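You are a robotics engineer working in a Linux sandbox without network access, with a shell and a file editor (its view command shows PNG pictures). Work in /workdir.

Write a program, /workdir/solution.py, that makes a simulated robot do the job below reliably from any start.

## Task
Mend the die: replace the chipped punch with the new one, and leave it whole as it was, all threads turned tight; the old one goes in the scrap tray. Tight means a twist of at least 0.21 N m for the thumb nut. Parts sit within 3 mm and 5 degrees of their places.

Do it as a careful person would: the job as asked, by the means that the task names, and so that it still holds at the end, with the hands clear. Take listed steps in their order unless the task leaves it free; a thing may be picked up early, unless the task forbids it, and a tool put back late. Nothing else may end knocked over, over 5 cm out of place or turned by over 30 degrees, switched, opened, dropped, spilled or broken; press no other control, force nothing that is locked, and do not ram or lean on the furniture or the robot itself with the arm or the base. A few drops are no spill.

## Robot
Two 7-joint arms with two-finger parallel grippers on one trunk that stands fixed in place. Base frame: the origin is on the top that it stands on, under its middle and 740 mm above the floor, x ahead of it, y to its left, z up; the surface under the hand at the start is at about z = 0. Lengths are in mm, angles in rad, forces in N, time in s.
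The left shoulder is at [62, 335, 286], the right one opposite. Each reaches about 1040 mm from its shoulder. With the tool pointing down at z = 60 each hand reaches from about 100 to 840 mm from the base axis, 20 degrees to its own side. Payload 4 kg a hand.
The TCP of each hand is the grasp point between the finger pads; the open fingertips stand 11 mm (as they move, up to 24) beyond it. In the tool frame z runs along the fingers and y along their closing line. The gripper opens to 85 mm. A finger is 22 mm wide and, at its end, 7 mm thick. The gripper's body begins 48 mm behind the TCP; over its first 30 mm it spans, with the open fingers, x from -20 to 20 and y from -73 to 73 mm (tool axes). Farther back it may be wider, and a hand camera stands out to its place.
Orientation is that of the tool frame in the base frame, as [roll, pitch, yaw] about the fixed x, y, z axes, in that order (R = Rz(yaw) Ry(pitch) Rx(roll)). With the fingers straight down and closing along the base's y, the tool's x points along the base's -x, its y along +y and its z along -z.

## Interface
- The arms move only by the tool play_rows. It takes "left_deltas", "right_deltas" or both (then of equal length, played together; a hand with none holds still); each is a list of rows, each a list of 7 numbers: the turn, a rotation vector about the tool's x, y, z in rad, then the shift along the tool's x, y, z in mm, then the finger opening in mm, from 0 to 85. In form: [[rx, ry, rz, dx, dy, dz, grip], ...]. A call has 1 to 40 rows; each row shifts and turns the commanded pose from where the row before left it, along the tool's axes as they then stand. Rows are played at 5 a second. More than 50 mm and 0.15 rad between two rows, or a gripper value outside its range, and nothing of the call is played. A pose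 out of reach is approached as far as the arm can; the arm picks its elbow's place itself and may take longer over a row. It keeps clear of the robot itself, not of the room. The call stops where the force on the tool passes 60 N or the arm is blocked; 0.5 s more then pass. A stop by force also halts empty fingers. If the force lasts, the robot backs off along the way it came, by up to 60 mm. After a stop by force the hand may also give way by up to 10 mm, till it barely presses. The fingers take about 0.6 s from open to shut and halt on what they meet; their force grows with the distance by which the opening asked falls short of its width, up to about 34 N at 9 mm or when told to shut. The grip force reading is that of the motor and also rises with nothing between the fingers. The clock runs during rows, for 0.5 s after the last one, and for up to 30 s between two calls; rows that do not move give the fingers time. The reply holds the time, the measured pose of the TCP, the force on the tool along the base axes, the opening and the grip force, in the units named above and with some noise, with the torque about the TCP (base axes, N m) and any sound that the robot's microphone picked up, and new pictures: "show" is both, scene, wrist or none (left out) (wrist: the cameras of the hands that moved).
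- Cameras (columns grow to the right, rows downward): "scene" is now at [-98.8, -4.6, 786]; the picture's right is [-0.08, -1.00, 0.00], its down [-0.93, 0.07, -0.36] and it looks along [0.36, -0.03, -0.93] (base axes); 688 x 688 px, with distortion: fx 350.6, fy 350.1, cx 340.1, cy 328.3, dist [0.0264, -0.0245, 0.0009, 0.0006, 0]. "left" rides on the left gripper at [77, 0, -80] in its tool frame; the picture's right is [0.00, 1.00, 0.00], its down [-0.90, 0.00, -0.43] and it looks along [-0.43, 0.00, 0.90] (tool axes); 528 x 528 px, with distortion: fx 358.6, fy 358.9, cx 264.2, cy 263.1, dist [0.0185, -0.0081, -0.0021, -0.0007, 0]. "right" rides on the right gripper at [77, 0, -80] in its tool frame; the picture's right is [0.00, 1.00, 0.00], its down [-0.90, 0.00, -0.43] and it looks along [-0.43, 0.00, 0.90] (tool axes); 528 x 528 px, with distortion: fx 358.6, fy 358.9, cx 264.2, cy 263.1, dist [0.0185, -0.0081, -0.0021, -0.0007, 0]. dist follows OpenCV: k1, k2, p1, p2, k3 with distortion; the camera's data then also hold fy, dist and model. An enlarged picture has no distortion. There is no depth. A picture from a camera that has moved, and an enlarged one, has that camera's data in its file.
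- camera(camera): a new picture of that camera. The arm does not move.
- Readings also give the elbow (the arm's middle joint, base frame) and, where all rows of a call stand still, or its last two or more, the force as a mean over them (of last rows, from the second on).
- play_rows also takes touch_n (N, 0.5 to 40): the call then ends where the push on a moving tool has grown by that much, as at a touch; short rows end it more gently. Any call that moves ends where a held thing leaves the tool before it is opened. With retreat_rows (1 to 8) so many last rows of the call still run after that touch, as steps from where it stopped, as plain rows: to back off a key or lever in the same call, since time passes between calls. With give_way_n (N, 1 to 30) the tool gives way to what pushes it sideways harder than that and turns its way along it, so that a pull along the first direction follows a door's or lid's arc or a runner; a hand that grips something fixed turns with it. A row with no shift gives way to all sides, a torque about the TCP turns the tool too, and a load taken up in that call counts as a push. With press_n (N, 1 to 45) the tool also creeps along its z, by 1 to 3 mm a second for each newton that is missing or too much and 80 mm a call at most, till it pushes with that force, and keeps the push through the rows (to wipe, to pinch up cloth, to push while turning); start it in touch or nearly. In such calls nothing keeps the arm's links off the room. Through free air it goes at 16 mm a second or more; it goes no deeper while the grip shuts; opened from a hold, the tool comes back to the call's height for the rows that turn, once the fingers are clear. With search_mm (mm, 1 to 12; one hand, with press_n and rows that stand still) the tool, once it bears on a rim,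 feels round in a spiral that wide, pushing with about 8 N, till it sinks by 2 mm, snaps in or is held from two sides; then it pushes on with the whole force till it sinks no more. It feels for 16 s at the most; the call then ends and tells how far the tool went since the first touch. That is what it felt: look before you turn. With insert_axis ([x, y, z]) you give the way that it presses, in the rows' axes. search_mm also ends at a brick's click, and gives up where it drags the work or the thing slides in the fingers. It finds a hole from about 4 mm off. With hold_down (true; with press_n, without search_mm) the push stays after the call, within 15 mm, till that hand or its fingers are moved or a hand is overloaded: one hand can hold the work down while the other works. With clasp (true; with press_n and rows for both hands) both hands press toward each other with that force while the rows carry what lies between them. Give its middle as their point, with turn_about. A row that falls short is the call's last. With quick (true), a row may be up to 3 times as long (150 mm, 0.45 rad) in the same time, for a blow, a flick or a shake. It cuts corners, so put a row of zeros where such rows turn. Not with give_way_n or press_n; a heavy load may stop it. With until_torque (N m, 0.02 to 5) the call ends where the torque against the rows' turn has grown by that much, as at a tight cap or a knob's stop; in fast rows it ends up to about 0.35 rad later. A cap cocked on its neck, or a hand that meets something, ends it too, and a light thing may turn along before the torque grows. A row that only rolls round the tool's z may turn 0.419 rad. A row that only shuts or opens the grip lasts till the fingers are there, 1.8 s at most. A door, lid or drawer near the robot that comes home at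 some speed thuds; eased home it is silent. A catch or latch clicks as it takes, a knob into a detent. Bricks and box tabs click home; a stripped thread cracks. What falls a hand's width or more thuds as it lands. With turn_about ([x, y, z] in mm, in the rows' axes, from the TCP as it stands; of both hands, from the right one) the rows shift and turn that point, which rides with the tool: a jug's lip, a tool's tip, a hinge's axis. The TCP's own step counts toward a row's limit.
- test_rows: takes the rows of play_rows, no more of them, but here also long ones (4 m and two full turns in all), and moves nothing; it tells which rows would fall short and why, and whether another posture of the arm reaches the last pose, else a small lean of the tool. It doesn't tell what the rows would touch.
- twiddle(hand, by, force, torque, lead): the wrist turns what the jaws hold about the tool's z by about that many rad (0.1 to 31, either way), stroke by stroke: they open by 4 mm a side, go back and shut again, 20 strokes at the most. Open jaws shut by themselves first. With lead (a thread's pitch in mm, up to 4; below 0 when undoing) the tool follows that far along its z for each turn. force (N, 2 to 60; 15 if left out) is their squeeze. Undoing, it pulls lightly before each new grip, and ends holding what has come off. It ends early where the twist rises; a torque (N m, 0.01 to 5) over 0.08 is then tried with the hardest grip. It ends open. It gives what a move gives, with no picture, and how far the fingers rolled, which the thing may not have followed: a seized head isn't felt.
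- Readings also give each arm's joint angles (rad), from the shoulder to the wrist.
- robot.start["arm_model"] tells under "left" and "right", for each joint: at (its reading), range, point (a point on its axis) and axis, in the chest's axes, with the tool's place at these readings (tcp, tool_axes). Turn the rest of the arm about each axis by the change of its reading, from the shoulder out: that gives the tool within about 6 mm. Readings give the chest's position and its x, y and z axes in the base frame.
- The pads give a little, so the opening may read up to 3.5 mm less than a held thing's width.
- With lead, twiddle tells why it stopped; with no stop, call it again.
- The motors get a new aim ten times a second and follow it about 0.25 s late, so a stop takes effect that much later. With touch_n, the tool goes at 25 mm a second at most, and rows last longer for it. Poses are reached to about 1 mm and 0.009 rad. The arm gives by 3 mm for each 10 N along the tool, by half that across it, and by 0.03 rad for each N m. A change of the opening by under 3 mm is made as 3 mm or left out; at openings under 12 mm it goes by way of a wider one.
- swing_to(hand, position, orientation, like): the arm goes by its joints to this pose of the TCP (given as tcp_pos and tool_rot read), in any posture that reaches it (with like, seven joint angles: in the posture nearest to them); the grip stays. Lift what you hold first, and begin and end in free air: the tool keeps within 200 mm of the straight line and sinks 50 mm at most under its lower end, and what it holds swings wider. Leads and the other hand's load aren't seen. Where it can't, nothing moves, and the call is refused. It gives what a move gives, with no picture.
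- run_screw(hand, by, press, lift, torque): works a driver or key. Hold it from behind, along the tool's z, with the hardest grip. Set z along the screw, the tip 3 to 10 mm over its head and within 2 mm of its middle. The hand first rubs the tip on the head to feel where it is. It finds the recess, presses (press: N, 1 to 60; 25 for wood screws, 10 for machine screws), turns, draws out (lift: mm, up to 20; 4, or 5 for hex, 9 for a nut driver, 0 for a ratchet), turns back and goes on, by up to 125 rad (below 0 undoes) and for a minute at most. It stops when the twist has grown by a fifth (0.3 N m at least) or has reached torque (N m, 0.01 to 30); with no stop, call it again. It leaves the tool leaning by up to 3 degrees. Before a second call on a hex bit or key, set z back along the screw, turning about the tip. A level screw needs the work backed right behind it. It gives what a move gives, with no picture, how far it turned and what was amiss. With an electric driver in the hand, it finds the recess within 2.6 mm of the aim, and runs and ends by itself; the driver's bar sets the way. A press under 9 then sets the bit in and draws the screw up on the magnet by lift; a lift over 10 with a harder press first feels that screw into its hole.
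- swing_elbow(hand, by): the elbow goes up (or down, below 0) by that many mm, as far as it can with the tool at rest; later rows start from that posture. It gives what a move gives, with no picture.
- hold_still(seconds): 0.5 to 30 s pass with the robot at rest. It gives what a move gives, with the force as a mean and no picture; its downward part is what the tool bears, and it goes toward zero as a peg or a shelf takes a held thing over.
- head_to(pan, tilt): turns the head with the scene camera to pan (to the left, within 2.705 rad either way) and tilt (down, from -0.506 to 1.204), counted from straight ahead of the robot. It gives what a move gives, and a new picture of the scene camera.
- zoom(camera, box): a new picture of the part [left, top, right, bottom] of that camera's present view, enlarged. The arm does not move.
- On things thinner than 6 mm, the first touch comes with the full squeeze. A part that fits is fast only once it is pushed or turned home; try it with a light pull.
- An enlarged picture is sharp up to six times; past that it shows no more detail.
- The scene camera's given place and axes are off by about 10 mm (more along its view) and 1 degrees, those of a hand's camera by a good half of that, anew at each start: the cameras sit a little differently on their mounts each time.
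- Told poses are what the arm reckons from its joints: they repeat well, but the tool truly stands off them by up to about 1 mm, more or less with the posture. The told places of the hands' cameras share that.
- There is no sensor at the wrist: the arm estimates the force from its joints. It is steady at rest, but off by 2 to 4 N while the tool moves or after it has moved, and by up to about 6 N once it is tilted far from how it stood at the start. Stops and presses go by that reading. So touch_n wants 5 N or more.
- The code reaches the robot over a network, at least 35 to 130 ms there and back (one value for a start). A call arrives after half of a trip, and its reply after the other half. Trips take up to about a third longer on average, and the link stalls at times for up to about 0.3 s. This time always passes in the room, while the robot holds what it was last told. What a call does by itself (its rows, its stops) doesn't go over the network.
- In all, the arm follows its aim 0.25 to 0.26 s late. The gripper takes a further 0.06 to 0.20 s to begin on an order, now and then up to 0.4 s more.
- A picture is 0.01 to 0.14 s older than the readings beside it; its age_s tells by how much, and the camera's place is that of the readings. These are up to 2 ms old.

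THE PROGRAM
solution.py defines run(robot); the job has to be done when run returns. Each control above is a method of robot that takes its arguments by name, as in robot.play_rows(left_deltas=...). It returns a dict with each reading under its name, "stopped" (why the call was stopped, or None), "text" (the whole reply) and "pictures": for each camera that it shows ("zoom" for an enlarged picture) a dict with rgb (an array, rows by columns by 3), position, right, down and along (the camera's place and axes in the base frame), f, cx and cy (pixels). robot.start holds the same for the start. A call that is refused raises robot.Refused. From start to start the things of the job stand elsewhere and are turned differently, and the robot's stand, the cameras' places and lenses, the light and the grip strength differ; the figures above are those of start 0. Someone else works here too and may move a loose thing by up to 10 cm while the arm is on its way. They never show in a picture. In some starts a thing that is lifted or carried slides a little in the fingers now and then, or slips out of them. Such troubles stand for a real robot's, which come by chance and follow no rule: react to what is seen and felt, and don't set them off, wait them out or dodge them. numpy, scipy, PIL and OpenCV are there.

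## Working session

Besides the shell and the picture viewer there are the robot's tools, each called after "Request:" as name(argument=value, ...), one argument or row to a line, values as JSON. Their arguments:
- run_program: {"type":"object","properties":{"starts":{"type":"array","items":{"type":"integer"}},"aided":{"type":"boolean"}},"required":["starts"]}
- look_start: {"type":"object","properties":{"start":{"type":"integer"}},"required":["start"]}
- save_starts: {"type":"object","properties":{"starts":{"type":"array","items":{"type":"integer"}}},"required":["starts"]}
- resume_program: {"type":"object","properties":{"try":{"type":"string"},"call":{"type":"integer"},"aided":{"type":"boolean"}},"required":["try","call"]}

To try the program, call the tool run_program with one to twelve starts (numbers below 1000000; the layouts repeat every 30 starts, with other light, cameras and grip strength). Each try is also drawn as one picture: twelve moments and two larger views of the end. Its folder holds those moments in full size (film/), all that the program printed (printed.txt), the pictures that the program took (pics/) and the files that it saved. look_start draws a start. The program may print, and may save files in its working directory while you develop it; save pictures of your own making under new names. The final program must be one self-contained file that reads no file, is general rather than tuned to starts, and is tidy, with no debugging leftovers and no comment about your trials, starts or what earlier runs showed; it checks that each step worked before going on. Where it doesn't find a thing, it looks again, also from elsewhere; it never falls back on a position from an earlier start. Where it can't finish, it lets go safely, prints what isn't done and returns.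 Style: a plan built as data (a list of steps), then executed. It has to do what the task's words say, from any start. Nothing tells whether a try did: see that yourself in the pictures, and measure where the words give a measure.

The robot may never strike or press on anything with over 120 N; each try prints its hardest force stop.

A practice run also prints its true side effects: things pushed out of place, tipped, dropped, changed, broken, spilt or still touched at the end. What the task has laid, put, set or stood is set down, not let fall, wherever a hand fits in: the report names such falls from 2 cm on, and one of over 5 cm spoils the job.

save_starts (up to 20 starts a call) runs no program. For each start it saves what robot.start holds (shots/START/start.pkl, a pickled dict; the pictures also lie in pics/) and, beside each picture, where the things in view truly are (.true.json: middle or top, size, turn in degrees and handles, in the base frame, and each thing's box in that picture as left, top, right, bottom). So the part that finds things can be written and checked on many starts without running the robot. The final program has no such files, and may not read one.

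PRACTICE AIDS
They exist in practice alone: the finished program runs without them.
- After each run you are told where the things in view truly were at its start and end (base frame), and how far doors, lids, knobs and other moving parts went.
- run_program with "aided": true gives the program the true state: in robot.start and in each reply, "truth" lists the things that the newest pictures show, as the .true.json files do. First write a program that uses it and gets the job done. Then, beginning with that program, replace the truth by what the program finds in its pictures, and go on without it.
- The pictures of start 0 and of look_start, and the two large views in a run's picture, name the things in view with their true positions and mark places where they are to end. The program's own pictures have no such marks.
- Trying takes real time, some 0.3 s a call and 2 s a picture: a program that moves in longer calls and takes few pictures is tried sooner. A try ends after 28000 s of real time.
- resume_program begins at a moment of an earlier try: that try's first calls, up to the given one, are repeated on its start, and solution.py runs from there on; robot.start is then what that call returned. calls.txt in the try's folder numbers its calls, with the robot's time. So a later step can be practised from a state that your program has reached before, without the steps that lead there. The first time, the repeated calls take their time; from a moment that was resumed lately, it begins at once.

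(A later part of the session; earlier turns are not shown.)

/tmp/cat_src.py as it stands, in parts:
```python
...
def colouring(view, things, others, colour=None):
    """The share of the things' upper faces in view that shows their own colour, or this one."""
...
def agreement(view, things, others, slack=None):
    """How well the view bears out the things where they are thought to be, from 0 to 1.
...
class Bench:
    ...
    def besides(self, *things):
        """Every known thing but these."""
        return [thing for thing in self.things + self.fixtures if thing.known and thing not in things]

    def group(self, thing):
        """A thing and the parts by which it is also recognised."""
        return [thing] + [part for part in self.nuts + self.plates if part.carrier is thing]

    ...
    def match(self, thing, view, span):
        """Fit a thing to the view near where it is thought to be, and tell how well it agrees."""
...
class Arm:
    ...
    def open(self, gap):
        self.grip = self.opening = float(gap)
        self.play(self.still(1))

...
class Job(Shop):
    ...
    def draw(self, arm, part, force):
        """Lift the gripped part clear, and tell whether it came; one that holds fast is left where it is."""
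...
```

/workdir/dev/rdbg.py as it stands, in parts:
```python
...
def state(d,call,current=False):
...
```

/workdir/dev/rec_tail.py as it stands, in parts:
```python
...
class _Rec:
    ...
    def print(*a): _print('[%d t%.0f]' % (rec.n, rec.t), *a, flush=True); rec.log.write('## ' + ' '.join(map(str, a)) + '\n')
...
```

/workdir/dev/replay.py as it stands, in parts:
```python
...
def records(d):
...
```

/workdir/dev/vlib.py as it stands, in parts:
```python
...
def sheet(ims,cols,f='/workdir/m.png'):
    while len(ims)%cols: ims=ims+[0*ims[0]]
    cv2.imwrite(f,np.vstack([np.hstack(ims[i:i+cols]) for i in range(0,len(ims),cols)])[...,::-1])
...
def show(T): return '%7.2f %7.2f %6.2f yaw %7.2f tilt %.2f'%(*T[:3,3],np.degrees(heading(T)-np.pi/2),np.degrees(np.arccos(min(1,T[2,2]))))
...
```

View /workdir/runs/016_start48/film.png

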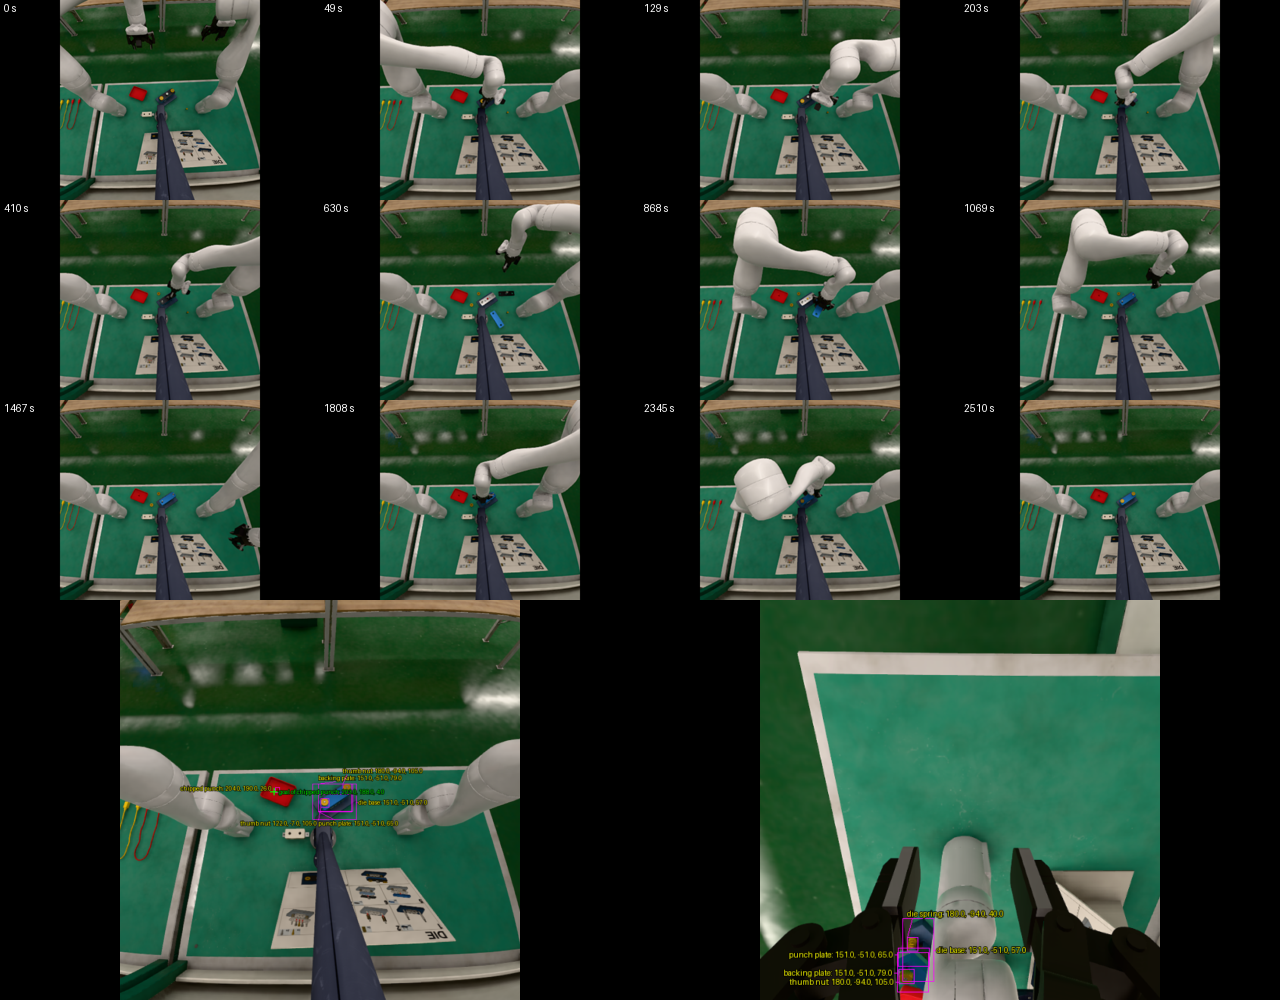

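```bash
cd /workdir; grep -n -B4 -A2 "passed its limit" runs/016_start48/log.txt | cut -c1-190 | head -30; sed -n '/^99[0-9] /,/^1003 /p' runs/016_start48/log.txt | cut -c1-170; cat dev/rdbg.py dev/replay.py; ls runs/016_start48/pics | head -5; ls runs/016_start48/pics | wc -l; cat dev/vlib.py
```

```text
727-711 t1245.1 R2090 test_rows [accepts<travel<travel<look_at] every row is in reach  
728-712 t1246.2 R2091 play_rows [play<follow<move<travel] r [-293.8, -201.0, 204.9] rot [3.14, 0.0, 3.14] F [0.2, 1.7, -0.1] tz 0.12 gap 27.2 gf 0.1  
729-713 t1246.2 R2091 zoom [view<sweep<searches<find] right [0, 0, 528, 528]  
730-714 t1249.9 R2095 swing_to [swing<travel<travel<look_at] r [-350.1, -32.9, 207.6] rot [3.04, 0.08, -2.81] F [28.1, -16.0, 3.2] tz 2.37 gap 27.2 gf 0.1  
731:715 t1251.7 R2096 swing_to [swing<travel<travel<look_at] r [-345.6, 91.9, 227.5] rot [3.03, 0.22, -2.61] F [1.3, -0.5, -2.1] tz -0.05 gap 27.2 gf 0.0 stopped (right hand): the force on t
732:##   the right arm was stopped: stopped (right hand): the force on the tool passed its limit at 60 N (the readings are from after the stop); the commanded pose is now the measured one
733-716 t1253.2 R2097 play_rows [play<follow<move<travel] r [-346.4, 90.0, 269.6] rot [3.03, 0.23, -2.62] F [0.3, -0.3, -0.5] tz 0.0 gap 27.2 gf 0.0  
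734-717 t1255.0 R2098 swing_to [swing<travel<travel<rest] r [-243.5, -36.4, 360.7] rot [3.08, 0.11, -2.63] F [-0.6, 0.1, -1.7] tz 0.04 gap 27.2 gf 0.2  
--
869-852 t1507.0 R2319 test_rows [accepts<travel<travel<look_at] every row is in reach  
870-853 t1508.1 R2320 play_rows [play<follow<move<travel] r [-294.1, -200.9, 204.7] rot [-3.14, 0.0, 3.14] F [1.0, 1.6, 0.0] tz -0.02 gap 27.2 gf 0.0  
871-854 t1508.1 R2320 zoom [view<sweep<searches<find] right [0, 0, 528, 528]  
872-855 t1512.0 R2324 swing_to [swing<travel<travel<look_at] r [-350.1, -33.4, 207.7] rot [3.04, 0.08, -2.81] F [26.6, -18.1, 2.8] tz 2.31 gap 27.2 gf 0.0  
873:856 t1513.9 R2325 swing_to [swing<travel<travel<look_at] r [-345.1, 94.6, 228.7] rot [3.01, 0.23, -2.62] F [0.3, -0.9, -0.6] tz 0.22 gap 27.2 gf 0.0 stopped (right hand): the force on th
874:##   the right arm was stopped: stopped (right hand): the force on the tool passed its limit at 60 N (the readings are from after the stop); the commanded pose is now the measured one
875-857 t1515.5 R2327 play_rows [play<follow<move<travel] r [-346.4, 93.3, 270.6] rot [3.02, 0.24, -2.63] F [0.9, -1.5, 0.2] tz 0.11 gap 27.2 gf 0.1  
876-858 t1517.6 R2328 swing_to [swing<travel<travel<look_at] r [-211.1, -58.0, 378.2] rot [3.07, 0.11, -2.66] F [-0.9, 2.0, -1.3] tz 0.1 gap 27.2 gf 0.1  
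--
1002-984 t1748.8 R2537 test_rows [accepts<travel<travel<look_at] every row is in reach  
1003-985 t1749.8 R2537 play_rows [play<follow<move<travel] r [-294.2, -200.4, 204.7] rot [-3.14, 0.0, -3.14] F [-0.7, 0.4, 1.0] tz -0.03 gap 27.2 gf 0.0  
1004-986 t1749.8 R2538 zoom [view<sweep<searches<find] right [0, 0, 528, 528]  
1005-987 t1753.6 R2542 swing_to [swing<travel<travel<look_at] r [-350.4, -33.0, 207.4] rot [3.04, 0.08, -2.81] F [26.8, -17.5, 5.2] tz 2.48 gap 27.2 gf 0.1  
1006:988 t1755.4 R2543 swing_to [swing<travel<travel<look_at] r [-346.1, 78.7, 221.8] rot [3.04, 0.21, -2.61] F [1.7, 0.5, -1.5] tz 0.0 gap 27.2 gf 0.0 stopped (right hand): the force on the
1007:##   the right arm was stopped: stopped (right hand): the force on the tool passed its limit at 60 N (the readings are from after the stop); the commanded pose is now the measured one
1008-989 t1756.9 R2544 play_rows [play<follow<move<travel] r [-347.5, 76.9, 270.6] rot [3.04, 0.22, -2.62] F [2.5, 0.1, -2.2] tz 0.08 gap 27.2 gf 0.1  
1009-990 t1759.1 R2546 swing_to [swing<travel<travel<look_at] r [-212.3, -67.6, 378.0] rot [3.09, 0.1, -2.64] F [-0.6, 1.7, -0.8] tz -0.08 gap 27.2 gf 0.1  
990 t1759.1 R2546 swing_to [swing<travel<travel<look_at] r [-212.3, -67.6, 378.0] rot [3.09, 0.1, -2.64] F [-0.6, 1.7, -0.8] tz -0.08 gap 27.2 gf 0.1  
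991 t1761.2 R2547 swing_to [swing<travel<travel<look_at] r [-69.3, -229.2, 386.0] rot [3.14, 0.0, -2.66] F [-0.7, 2.3, -2.4] tz 0.12 gap 27.2 gf 0.2  
992 t1763.5 R2549 swing_to [swing<travel<travel<look_at] r [13.2, -170.6, 385.2] rot [-3.14, -0.0, 2.45] F [-0.9, -1.4, -1.9] tz 0.13 gap 27.2 gf 0.0  
993 t1766.0 R2551 swing_to [swing<travel<travel<look_at] r [115.0, -172.0, 385.7] rot [-3.14, 0.0, 1.28] F [-1.6, 2.3, -1.5] tz 0.06 gap 27.2 gf 0.1  
994 t1768.1 R2552 swing_to [swing<travel<travel<look_at] r [154.0, -48.2, 269.9] rot [-3.14, -0.0, 1.31] F [-0.2, -2.7, -1.3] tz -0.01 gap 27.2 gf 0.1  
995 t1768.1 R2552 test_rows [accepts<travel<travel<look_at] every row is in reach  
996 t1769.6 R2553 play_rows [play<follow<move<travel] r [152.9, -49.5, 205.2] rot [-3.14, -0.0, 1.31] F [0.5, -0.8, 0.8] tz -0.05 gap 27.2 gf 0.1  
997 t1769.6 R2554 zoom [view<sweep<searches<find] right [0, 0, 528, 528]  
998 t1772.5 R2557 play_rows [play<follow<move<travel] r [153.2, -49.3, 209.6] rot [3.14, 0.0, 1.31] F [0.0, -0.2, -1.0] tz -0.03 gap 27.2 gf 0.1  
999 t1773.9 R2558 swing_to [swing<travel<travel<look_at] r [155.2, -40.7, 272.6] rot [3.14, 0.0, 1.31] F [-0.7, -0.1, -1.8] tz -0.06 gap 27.2 gf 0.0  
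1000 t1773.9 R2558 test_rows [accepts<travel<travel<look_at] every row is in reach  
1001 t1773.9 R2559 zoom [view<locate<inspect<verify] right [157, 115, 377, 335]  
1002 t1773.9 R2560 zoom [view<inspect<verify<find] right [0, 0, 528, 528]  
## screw the first nut on tight
1003 t1775.9 R2561 play_rows [play<open<hover<take] r [155.2, -40.6, 272.1] rot [3.14, 0.0, 1.31] F [-0.6, -0.1, -1.9] tz -0.05 gap 43.2 gf 0.0  
"""exec; state(run, call) -> m (module), job at the first mishap at or after that call"""
exec(open('/workdir/dev/replay.py').read())
class Halt(BaseException): pass
def state(d,call,current=False):
    m,rb=load('/workdir/runs/'+d,current=current); box={}
    def pr(*a):
        if rb.n>=call: box['exc']=sys.exc_info(); print('halt',rb.n,*a); raise Halt
    m.print=pr
    try: play(m,rb)
    except Halt: pass
    del m.print
    src=open('/workdir/dev/dbg.py').read(); exec(src[src.index('def plan_map'):src.index('def until')]+src[src.index('def why'):src.index("if __name__=='__main__'")],m.__dict__)
    fr={}; tb=box['exc'][2] if box.get('exc') else None
    while tb: fr[tb.tb_frame.f_code.co_name]=tb.tb_frame.f_locals; tb=tb.tb_next
    return m,rb.job,rb,fr
"""usage: exec(open('dev/replay.py').read()); G,rb=load('runs/012_start1'); patch G; rb.play(until)"""
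import sys,pickle,glob,os,re,time,numpy as np,cv2,copy
np.set_printoptions(precision=2,suppress=True,linewidth=200)
class Refused(Exception): pass
class End(BaseException): pass
def records(d):
    R=[]; f=open(d+'/rec.pkl','rb')
    while True:
        try: R.append(pickle.load(f))
        except EOFError: break
    files=sorted(glob.glob(d+'/pics/*.png'),key=lambda p:(int(os.path.basename(p).split('_')[0]),p)); i=0
    for name,k,r in R:
        if isinstance(r,dict):
            for c in sorted(r['pictures']):
                assert files[i].endswith(c+'.png'),(files[i],c); r['pictures'][c]['file']=files[i]; i+=1
    return R
def loaded(r):
    r=dict(r); P={}
    for c,p in r['pictures'].items():
        rgb=np.ascontiguousarray(cv2.imread(p['file'])[...,::-1]); assert int(rgb.sum())==p['rgb'][1]; P[c]={**p,'rgb':rgb}
    r['pictures']=P; return r
class Replay:
    Refused=Refused
    def __init__(s,d,until=10**9):
        s.R=records(d); s.n=0; s.start=loaded(s.R[0][2]); s.until=until; s.truth={}; s.diverged=None
    def __getattr__(s,name):
        def call(**k):
            if s.n>=s.until or s.n+1>=len(s.R): raise End()
            nm,kk,r=s.R[s.n+1]
            if nm!=name: print('DIVERGED at',s.n+1,nm,name); raise End()
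            s.n+=1
            if isinstance(r,str): raise Refused(r)
            s.truth=r.get('truth',s.truth); return loaded(r)
        return call
def load(d,until=10**9,current=False):
    src=''.join(open(f).read() for f in sorted(glob.glob('/workdir/src/[a-z]_*.py'))) if current else open(d+'/solution.py').read().split('# ---- DEV RECORDER')[0]
    import types; m=types.ModuleType('sol'); sys.modules['sol']=m; open('/tmp/replay_src.py','w').write(src); exec(compile(src,'/tmp/replay_src.py','exec'),m.__dict__)
    rb=Replay(d,until); m.print=lambda *a:print('[%d]'%rb.n,*a)
    v=open('/workdir/dev/vlib.py').read(); exec('import pickle,json\n'+v[v.index('def undist'):],m.__dict__)
    J=m.Job.__init__
    def init(s,r): J(s,r); rb.__dict__['job']=s
    m.Job.__init__=init
    return m,rb
def play(m,rb):
    try: m.run(rb)
    except End: pass
def wrap(obj,name,after):
    f=getattr(obj,name)
    def g(*a,**k):
        r=f(*a,**k); after(r,*a,**k); return r
    setattr(obj,name,g)
000_left.json
000_left.png
000_right.json
000_right.png
000_scene.json
578
import os,sys,pickle,time,json,glob,linecache,numpy as np,cv2
src=''.join(open(f).read() for f in sorted(glob.glob('/workdir/src/[a-z]_*.py')))
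open('/tmp/cat_src.py','w').write(src)
exec(compile(src,'/tmp/cat_src.py','exec'))
np.set_printoptions(precision=2,suppress=True,linewidth=200)
def undist(p):
    if 'dist' not in p: return p
    K=np.array([[p['f'],0,p['cx']],[0,p['fy'],p['cy']],[0,0,1]]); K2=K.copy(); K2[1,1]=p['f']
    q={k:v for k,v in p.items() if k not in('dist','fy')}; q['rgb']=cv2.undistort(p['rgb'],K,np.array(p['dist']),None,K2); return q
def start_of(s): return pickle.load(open(f'/workdir/shots/{s%30}/start.pkl','rb'))
def truth_of(s):
    T={}
    for c in('scene','left','right'):
        for t in json.load(open(f'/workdir/shots/{s%30}/pics/000_{c}.true.json'))['things']: T.setdefault(t['name'],t)
    return T
def draw(v,things,others=(),k=1,mask=True):
    im=np.ascontiguousarray(cv2.resize(v.rgb,None,fx=k,fy=k,interpolation=cv2.INTER_CUBIC).clip(0,255).astype(np.uint8))
    if mask:
        c=cv2.resize(v.clear.astype(np.uint8),None,fx=k,fy=k,interpolation=cv2.INTER_NEAREST)
        im[cv2.morphologyEx(c,cv2.MORPH_GRADIENT,np.ones((2,2)))>0]=(0,255,255)
    things=list(things)
    if things:
      m=Marks.of(things,v.eye).seen_in(v,things+list(others))
      if len(m):
        miss,cl=m.offsets(v,1.5); sl=max(.6,v.pixel_size(m.points.mean(0)))
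        for p,e,c in zip(v.project(m.points),miss,cl):
            cv2.circle(im,tuple(np.int32(((p+.5)*k-.5)*16)),16,(255,0,255) if abs(e)<sl and c>.2 else (255,255,255),-1,cv2.LINE_AA,4)
    return im
def sheet(ims,cols,f='/workdir/m.png'):
    while len(ims)%cols: ims=ims+[0*ims[0]]
    cv2.imwrite(f,np.vstack([np.hstack(ims[i:i+cols]) for i in range(0,len(ims),cols)])[...,::-1])
def flat(x,y,yaw=0,z=0): return pose((x,y,z),turn(yaw*UP))
def show(T): return '%7.2f %7.2f %6.2f yaw %7.2f tilt %.2f'%(*T[:3,3],np.degrees(heading(T)-np.pi/2),np.degrees(np.arccos(min(1,T[2,2]))))
def dataset(name): return pickle.load(open(f'/workdir/data/{name}.pkl','rb'))
class _Cam: pass
def view_of(e,corr=None):
    c=_Cam(); c.doubt=e['doubt']; c.correction=e['corr'] if corr is None else corr
    return View({**e['pic'],'rgb':np.ascontiguousarray(cv2.imread('/workdir/'+e['pic']['file'])[...,::-1])},c,e['balls'])
def bench_of(S):
    b=Bench(S['columns'])
    for t in b.things:
        s=S['things'][t.name]; t.carrier=None; t.local=s['pose'].copy(); t.found=s['known']; t.doubt=s['doubt']
    for t in b.things:
        c=S['things'][t.name]['carrier']
        if c in('left','right'):
            h=_Cam(); h.known=True; h.pose=np.eye(4); h.name=c; t.hand_over(h)
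        elif c: t.hand_over(b[c]); t.found=True
    if S['top']: b.top=Thing('mat',(Solid(*S['top'][:2],-400,400),),S['top'][2])
    return b
```

```bash
cd /workdir; cat > /tmp/a.py <<'E'
exec(open('/workdir/dev/rdbg.py').read())
m,job,rb,fr=state('016_start48',556)
b=job.bench
for t in b.things: print(t.name,t.known,getattr(t.carrier,'name',None),m.show(t.pose),t.doubt)
print('top',m.show(b.top.pose),b.top.body, [m.show(w.pose) for w in b.walls])
print([ (t['name'],t.get('middle'),t.get('turn')) for t in rb.truth] if isinstance(rb.truth,list) else rb.truth)
v=fr['locate']['view']; die=b.die; die.found=True; g=b.group(die); o=b.besides(*g)
print([t.name for t in g],[t.name for t in o])
print(m.agreement(v,g,o), m.colouring(v,g,o))
ims=[m.draw(v,g,o)]
sc=b.match(die,v,7); print(sc,m.show(die.pose)); ims.append(m.draw(v,g,o))
m.sheet(ims,2)
E
time python3 /tmp/a.py
```

```text
halt 556   the die is not where it was
die False None  149.54  -49.33  -0.00 yaw  -56.72 tilt 0.00 1
leaflet True None -189.49  -83.48 132.50 yaw -268.15 tilt 63.03 10
scrap tray True None  202.87  188.02   0.00 yaw   66.17 tilt 0.00 1
rack True None   23.27  112.82  -0.00 yaw  -90.24 tilt 0.00 1
first nut True None  220.42   19.87   0.00 yaw -239.24 tilt 0.00 1
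second nut True None  119.60   80.44   0.00 yaw -179.24 tilt 0.00 1
shank plate True left  209.81  -13.67 146.27 yaw  -60.09 tilt 0.37 1
backing plate False die  149.70  -49.86  70.28 yaw  -56.61 tilt 0.00 1
chipped punch True scrap tray  203.86  189.97   4.00 yaw  -83.83 tilt 0.00 1
new punch False die  149.51  -48.95  39.98 yaw  -56.72 tilt 0.00 1
top  -34.21 -104.62   0.00 yaw -269.24 tilt 0.00 Solid(length=1114.1009521484375, width=669.6737670898438, bottom=-400, top=400, colour='', x=0, y=0, bevel=0, holes=(), flanks=False) []
[('die base', None, None), ('punch plate', None, None), ('punch', None, None), ('backing plate', None, None), ('shank plate', None, None), ('thumb nut', None, None), ('thumb nut', None, None), ('scrap tray', None, None), ('scrap tray', None, None), ('leaflet', None, None)]
['die', 'backing plate'] ['leaflet', 'scrap tray', 'rack', 'first nut', 'second nut', 'shank plate', 'chipped punch', 'new punch', 'mast', 'pole', 'column', 'column']
0.8425065547412056 1.0
0.4181169126432161  150.61  -47.16  -0.00 yaw  -56.77 tilt 0.00
real	0m55.890s
user	1m8.814s
sys	0m1.623s
```

View /workdir/m.png

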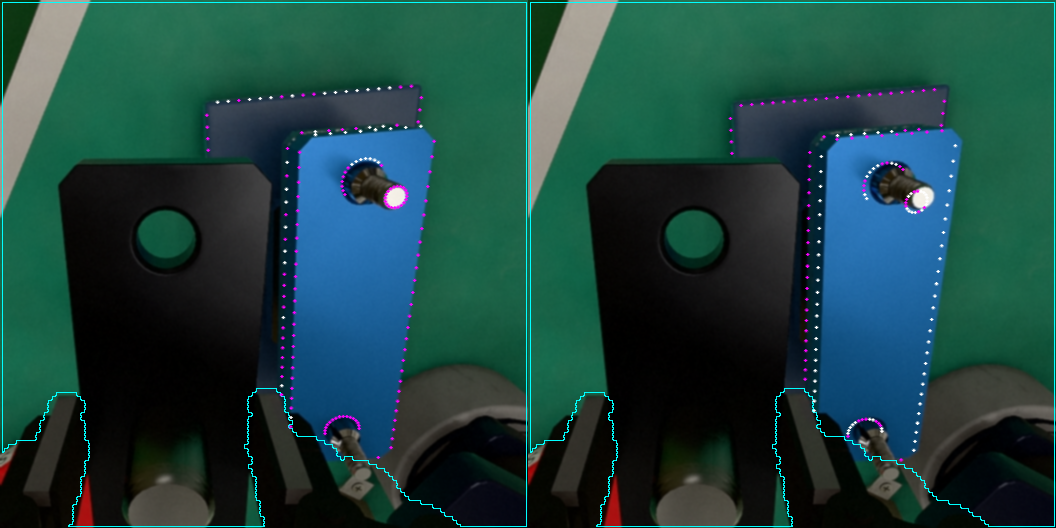

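```bash
cd /workdir; cat > /tmp/a.py <<'E'
exec(open('/workdir/dev/replay.py').read())
R=records('runs/016_start48')
ims=[]
for n in (2,713):
    ims.append(cv2.resize(cv2.imread(list(R[n][2]['pictures'].values())[0]['file']),(528,528)))
R=records('runs/016_start33')
for n in (371,385):
    ims.append(cv2.resize(cv2.imread(list(R[n][2]['pictures'].values())[0]['file']),(528,528)))
cv2.imwrite('m.png',np.vstack([np.hstack(ims[:2]),np.hstack(ims[2:])]))
print(R[371][2]['truth'])
E
python3 /tmp/a.py | cut -c1-900; sed -n '/put in the new punch/,/^376 /p' runs/016_start33/log.txt | cut -c1-170
```

```text
[{'name': 'die base', 'centre': [179.0, -96.0, 57.0], 'size': [160.0, 96.0, 114.0], 'yaw': -38.0, 'tilt': 0, 'foot_top_z': [0.0, 115.0]}, {'name': 'punch plate', 'centre': [179.0, -96.0, 65.0], 'size': [136.0, 44.0, 10.0], 'yaw': -38.0, 'tilt': 0, 'foot_top_z': [60.0, 70.0]}, {'name': 'punch', 'centre': [201.0, -396.0, 38.0], 'size': [14.0, 14.0, 44.0], 'yaw': -140.0, 'tilt': 1, 'foot_top_z': [16.0, 60.0]}, {'name': 'backing plate', 'centre': [21.0, -161.0, 9.0], 'size': [136.0, 44.0, 18.0], 'yaw': -105.0, 'tilt': 0, 'foot_top_z': [0.0, 18.0]}, {'name': 'shank plate', 'centre': [240.0, -242.0, 18.0], 'size': [136.0, 44.0, 36.0], 'yaw': -135.0, 'tilt': 0, 'foot_top_z': [0.0, 36.0]}, {'name': 'thumb nut', 'centre': [161.0, -201.0, 8.0], 'size': [30.0, 30.0, 15.0], 'yaw': 53.0, 'tilt': 0, 'foot_top_z': [0.0, 15.0]}, {'name': 'thumb nut', 'centre': [100.0, -162.0, 8.0], 'size': [30.0, 30.0, 
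## put in the new punch
352 t624.9 R1446 play_rows [play<follow<move<travel] r [406.8, -435.2, 170.3] rot [-3.14, -0.04, 0.35] F [-0.6, 0.8, 0.9] tz 0.06 gap 27.6 gf 0.1  
353 t627.2 R1448 swing_to [swing<travel<travel<rest] r [258.9, -596.2, 279.7] rot [-3.13, -0.02, -0.61] F [0.4, 2.0, 0.3] tz -0.01 gap 27.6 gf 0.0  
354 t629.5 R1449 swing_to [swing<travel<travel<rest] r [61.8, -595.1, 386.3] rot [-3.14, 0.0, -1.57] F [0.4, 0.9, 1.5] tz 0.03 gap 27.6 gf 0.0  
355 t629.5 R1449 test_rows [accepts<travel<travel<rest] every row is in reach  
356 t630.5 R1450 play_rows [play<open<hover<take] l [316.3, 122.1, 385.9] rot [-3.14, -0.0, -0.7] F [0.7, -0.3, 0.6] tz -0.01 gap 26.9 gf 0.0  
357 t632.6 R1451 swing_to [swing<travel<get_over<hover] l [340.7, -148.1, 330.4] rot [-3.14, -0.13, -1.14] F [1.2, 1.6, 0.4] tz -0.11 gap 26.9 gf 0.1  
358 t634.7 R1452 swing_to [swing<travel<get_over<hover] l [199.5, -393.1, 202.8] rot [3.14, -0.26, -1.57] F [-0.4, 0.6, -0.3] tz -0.04 gap 26.9 gf 0.1  
359 t634.7 R1452 test_rows [accepts<travel<get_over<hover] every row is in reach  
360 t634.7 R1453 zoom [view<locate<hover<take] left [183, 183, 338, 338]  
361 t640.2 R1458 play_rows [play<approach<straddle<take] l [200.2, -392.5, 85.5] rot [3.14, -0.26, -1.57] F [-0.1, -0.1, 0.8] tz -0.06 gap 26.9 gf 0.0  
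362 t640.2 R1459 zoom [view<locate<straddle<take] left [121, 173, 393, 445]  
363 t641.3 R1460 play_rows [play<follow<move<align] l [200.6, -390.6, 87.1] rot [-3.14, -0.27, -1.57] F [0.8, -0.4, -0.6] tz -0.09 gap 26.9 gf 0.1  
364 t642.3 R1461 play_rows [play<follow<move<align] l [200.3, -392.0, 85.6] rot [3.14, -0.26, -1.57] F [0.6, 0.1, -0.1] tz -0.01 gap 26.9 gf 0.1  
365 t643.3 R1461 play_rows [play<follow<move<align] l [200.3, -390.8, 86.0] rot [3.14, -0.26, -1.57] F [0.7, -0.2, 0.5] tz -0.02 gap 26.9 gf 0.1  
366 t645.8 R1463 play_rows [play<feel<straddle<take] l [200.8, -390.5, 58.2] rot [3.14, -0.26, -1.57] F [-0.1, -0.4, 0.3] tz 0.02 gap 26.9 gf 0.0  
367 t646.8 R1463 play_rows [play<shut<take<bring] l [200.8, -390.5, 58.0] rot [3.14, -0.26, -1.57] F [-0.3, -0.2, 0.3] tz 0.03 gap 14.0 gf 42.9  
368 t647.8 R1464 play_rows [play<shut<take<bring] l [200.8, -390.5, 58.0] rot [3.14, -0.26, -1.57] F [-0.2, -0.6, 0.3] tz 0.04 gap 14.0 gf 42.6  
369 t649.7 R1466 play_rows [play<feel<draw<take] l [200.8, -390.4, 64.0] rot [3.14, -0.26, -1.57] F [0.8, 0.7, -2.0] tz -0.13 gap 14.0 gf 43.0  
370 t651.2 R1467 play_rows [play<feel<draw<take] l [200.8, -390.9, 73.8] rot [3.14, -0.26, -1.57] F [0.1, 1.3, -1.5] tz -0.12 gap 14.0 gf 43.3  
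371 t651.2 R1468 zoom [view<check_hold<put<bring] left [101, 174, 415, 488]  
##   it is not clear how the new punch lies in the fingers
372 t656.1 R1472 play_rows [play<feel<recover] l [199.7, -390.5, 175.9] rot [3.14, -0.26, -1.57] F [-0.8, 0.8, -1.9] tz 0.0 gap 14.0 gf 42.3  
373 t656.1 R1473 zoom [view<check_hold<put<bring] left [101, 174, 415, 488]  
##   it is not clear how the new punch lies in the fingers
374 t656.1 R1473 zoom [view<check_hold<put<bring] left [101, 174, 415, 488]  
##   it is not clear how the new punch lies in the fingers
375 t656.1 R1474 zoom [view<check_hold<put<set_aside] left [101, 174, 415, 488]  
##   it is not clear how the new punch lies in the fingers
376 t656.1 R1475 zoom [view<check_hold<put<bring] left [101, 174, 415, 488]  
## Not done: put in the new punch; put back the backing plate; put back the shank plate; screw the first nut on tight; screw the second nut on tight; take the hands away.
```

View /workdir/m.png

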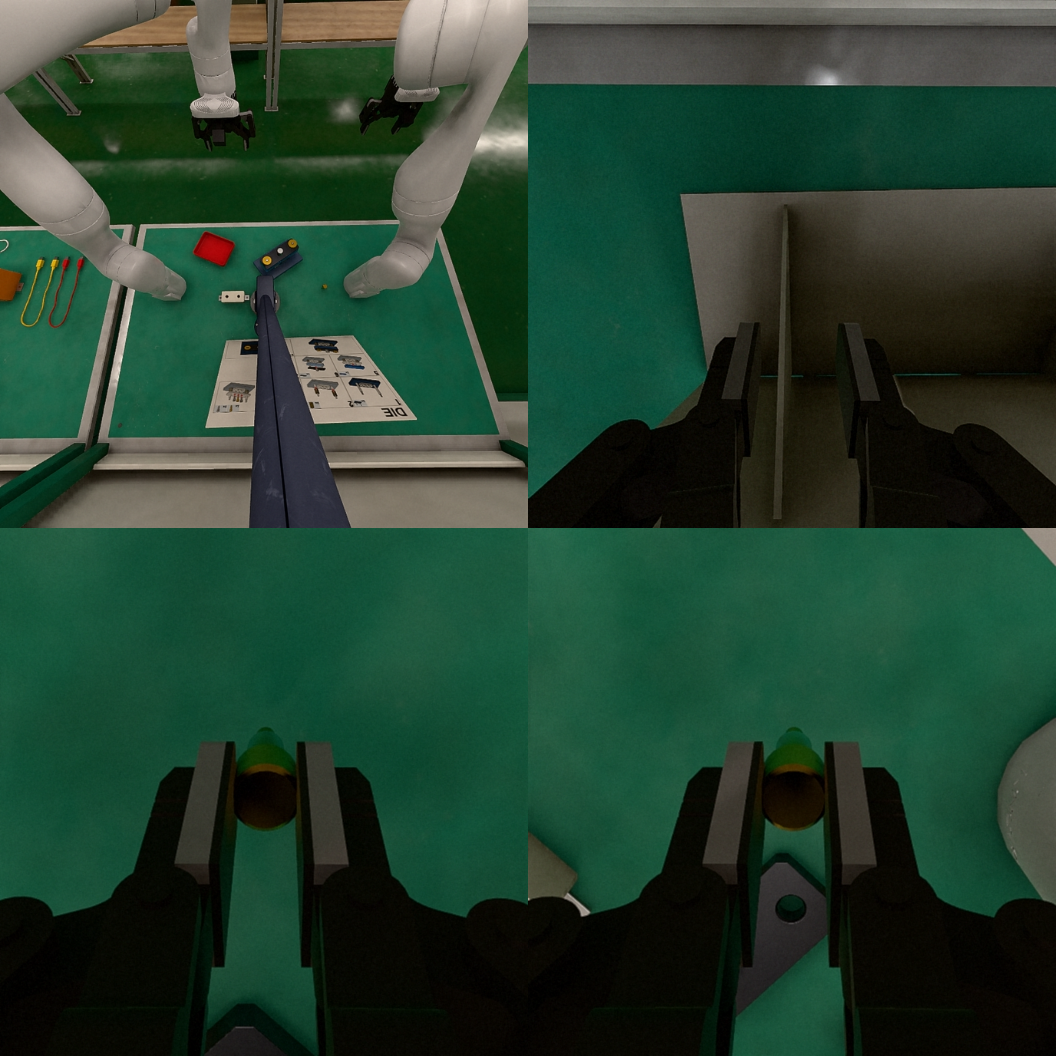

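```bash
cd /workdir; cat > dev/mis.py <<'E'
"""usage: mis.py run:call ...  -> sheet of the last zoom pictures before these calls"""
exec(open('/workdir/dev/replay.py').read())
ims=[]; C={}
for a in sys.argv[1:]:
    d,n=a.split(':'); n=int(n); R=C.get(d) or C.setdefault(d,records('runs/'+d))
    while not (isinstance(R[n][2],dict) and R[n][2]['pictures']): n-=1
    im=cv2.resize(cv2.imread(list(R[n][2]['pictures'].values())[0]['file']),(380,380),interpolation=cv2.INTER_AREA)
    cv2.putText(im,'%s:%d'%(d,n),(4,14),0,.5,(255,255,255),1); ims.append(im)
while len(ims)%4: ims.append(0*ims[0])
cv2.imwrite('m.png',np.vstack([np.hstack(ims[i:i+4]) for i in range(0,len(ims),4)]))
E
cat > dev/hist.py <<'E'
"""usage: hist.py run name from to -> true places of a thing as they change"""
exec(open('/workdir/dev/replay.py').read())
R=records('runs/'+sys.argv[1]); last=None
for n in range(int(sys.argv[3]),int(sys.argv[4])):
    r=R[n][2]
    if isinstance(r,dict) and r['pictures']:
        s=[(t['centre'],t['yaw'],t['tilt']) for t in r['truth'] if t['name']==sys.argv[2] and 'centre' in t]
        if s!=last: print(n,s)
        last=s
E
python3 dev/hist.py 016_start39 'chipped punch' 320 396; python3 dev/hist.py 016_start39 'thumb nut' 506 560;  python3 dev/hist.py 016_start38 'thumb nut' 477 500; python3 dev/hist.py 016_start48 'backing plate' 420 530; python3 dev/hist.py 016_start37 'backing plate' 507 525; sed -n '/^33[6-9] /,/^353 /p;/^51[5-9] /,/^52[1] /p' runs/016_start39/log.txt | cut -c1-210; python3 dev/mis.py 016_start39:344 016_start39:351 016_start39:352 016_start39:361 016_start39:519 016_start39:527 016_start39:544 016_start39:547
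```

```text
322 [([225.0, -207.0, 62.0], -27.0, 0)]
337 [([225.0, -208.0, 103.0], -27.0, 0)]
343 [([506.0, -480.0, 167.0], -27.0, 1)]
346 [([514.0, -480.0, 41.0], -26.0, 5)]
351 [([457.0, -490.0, 10.0], 105.0, 83)]
373 []
374 [([457.0, -490.0, 10.0], 105.0, 83)]
376 []
390 [([457.0, -490.0, 10.0], 105.0, 83)]
506 [([240.0, -321.0, 8.0], 48.0, 0), ([341.0, -262.0, 8.0], 84.0, 0)]
526 [([240.0, -414.0, 8.0], 43.0, 0), ([341.0, -262.0, 8.0], 84.0, 0)]
544 [([241.0, -414.0, 23.0], 43.0, 0), ([341.0, -262.0, 8.0], 84.0, 0)]
546 [([240.0, -415.0, 155.0], 43.0, 0), ([341.0, -262.0, 8.0], 84.0, 0)]
549 [([219.0, -341.0, 153.0], -2.0, 0), ([341.0, -262.0, 8.0], 84.0, 0)]
552 [([219.0, -342.0, 20.0], -2.0, 0), ([341.0, -262.0, 8.0], 84.0, 0)]
477 [([319.0, 19.0, 8.0], 9.0, 0), ([298.0, -41.0, 8.0], 39.0, 0)]
484 [([319.0, 19.0, 8.0], 9.0, 0), ([259.0, -113.0, 8.0], 43.0, 0)]
420 [([1.0, -122.0, 9.0], 31.0, 0)]
426 [([13.0, -218.0, 9.0], 28.0, 0)]
478 [([13.0, -218.0, 25.0], 28.0, 0)]
480 [([13.0, -217.0, 158.0], 28.0, 0)]
485 [([28.0, -183.0, 154.0], -30.0, 15)]
488 [([61.0, -121.0, 154.0], -29.0, 0)]
490 [([61.0, -121.0, 21.0], -29.0, 0)]
496 [([60.0, -122.0, 9.0], -29.0, 0)]
514 [([61.0, -121.0, 25.0], -29.0, 0)]
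521 [([211.0, -16.0, 153.0], 120.0, 0)]
524 [([150.0, -49.0, 152.0], 123.0, 0)]
526 [([150.0, -50.0, 129.0], 124.0, 1)]
507 [([119.0, -162.0, 9.0], -135.0, 0)]
519 [([114.0, -93.0, 9.0], -135.0, 0)]
336 t604.1 R1453 play_rows [play<feel<draw<take] r [227.8, -208.1, 139.7] rot [-3.14, 0.26, -0.26] F [0.6, 1.3, 0.0] tz 0.12 gap 13.7 gf 33.8  
337 t604.1 R1454 zoom [view<check_hold<put<bring] right [77, 166, 398, 487]  
338 t605.7 R1456 play_rows [play<follow<move<travel] r [227.7, -208.2, 210.7] rot [-3.14, 0.26, -0.26] F [-2.2, 2.0, 0.8] tz 0.04 gap 13.7 gf 33.5  
339 t607.6 R1458 swing_to [swing<travel<get_over<put] r [404.9, -292.6, 225.2] rot [-3.12, 0.25, -0.25] F [-1.2, 1.6, -0.1] tz 0.11 gap 13.7 gf 34.2  
340 t609.7 R1460 swing_to [swing<travel<get_over<put] r [507.8, -480.1, 209.8] rot [-3.14, 0.25, -0.26] F [0.0, 0.7, 0.3] tz 0.15 gap 13.7 gf 33.3  
341 t609.7 R1460 test_rows [accepts<travel<get_over<put] every row is in reach  
342 t610.7 R1461 play_rows [play<follow<move<travel] r [508.2, -480.1, 204.4] rot [3.14, 0.24, -0.27] F [-1.2, 0.8, 1.6] tz 0.1 gap 13.7 gf 33.6  
343 t610.7 R1461 zoom [view<locate<look_below<put] right [106, 4, 396, 294]  
344 t610.7 R1462 zoom [view<check_hold<lower<put] right [78, 168, 398, 488]  
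345 t616.9 R1468 play_rows [play<approach<lower<put] r [513.8, -479.9, 78.2] rot [-3.14, 0.19, -0.25] F [-0.5, 0.9, 0.1] tz 0.09 gap 13.7 gf 33.6  
346 t616.9 R1469 zoom [view<check_hold<lower<put] right [85, 171, 393, 479]  
347 t618.0 R1470 play_rows [play<follow<move<align] r [513.8, -480.3, 78.8] rot [3.14, 0.18, -0.26] F [-0.5, 1.3, -0.5] tz 0.18 gap 13.7 gf 33.9  
348 t620.7 R1473 play_rows [play<feel<lower<put] r [514.0, -480.1, 63.9] rot [3.14, 0.18, -0.26] F [-0.7, -0.1, 1.9] tz 0.0 gap 13.7 gf 33.0 stopped in row 11 (right hand): the force on the tool changed by as m
349 t621.7 R1476 play_rows [play<open<put<bring] r [514.0, -480.1, 63.8] rot [3.14, 0.18, -0.26] F [-0.6, -0.2, 1.6] tz 0.01 gap 27.0 gf 0.1  
350 t623.5 R1477 play_rows [play<follow<move<put] r [513.8, -480.2, 109.0] rot [3.14, 0.18, -0.26] F [-1.4, 0.3, 0.4] tz 0.07 gap 27.0 gf 0.1  
351 t623.5 R1478 zoom [view<locate<put<bring] right [116, 127, 372, 383]  
352 t623.5 R1478 zoom [view<locate<put<bring] right [0, 0, 528, 528]  
##   the chipped punch has moved
353 t628.6 R1483 play_rows [play<feel<recover] r [514.0, -480.0, 175.2] rot [3.14, 0.17, -0.26] F [-0.5, -0.9, -0.2] tz -0.07 gap 27.0 gf 0.0  
515 t846.3 R1735 play_rows [play<follow<move<align] l [240.8, -318.9, 54.5] rot [3.14, -0.0, -1.57] F [1.5, -0.3, 1.0] tz 0.12 gap 42.9 gf 0.0  
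516 t847.3 R1736 play_rows [play<follow<move<align] l [240.7, -319.9, 54.5] rot [-3.14, 0.0, -1.57] F [1.0, -0.2, 0.9] tz -0.12 gap 42.9 gf 0.0  
517 t848.2 R1737 play_rows [play<follow<move<align] l [240.6, -318.9, 54.6] rot [3.14, 0.0, -1.57] F [1.3, -0.1, 0.5] tz -0.13 gap 42.9 gf 0.0  
518 t850.8 R1738 play_rows [play<feel<straddle<take] l [240.6, -319.1, 25.5] rot [3.14, 0.0, -1.57] F [0.7, 0.6, 1.7] tz -0.13 gap 42.9 gf 0.0  
519 t852.5 R1739 play_rows [play<shut<take<bring] l [240.6, -319.4, 25.6] rot [3.14, -0.0, -1.57] F [1.3, 0.6, 1.1] tz -0.24 gap 0.0 gf 24.9  
520 t853.5 R1740 play_rows [play<shut<take<bring] l [240.6, -319.3, 25.5] rot [3.14, -0.0, -1.57] F [1.4, 0.4, 1.3] tz -0.24 gap 0.0 gf 24.0  
##   the fingers did not close on the first nut
521 t854.6 R1740 play_rows [play<open<recover] l [240.6, -319.3, 25.5] rot [3.14, -0.0, -1.57] F [1.2, 0.5, 1.2] tz -0.24 gap 43.7 gf 0.1  
```

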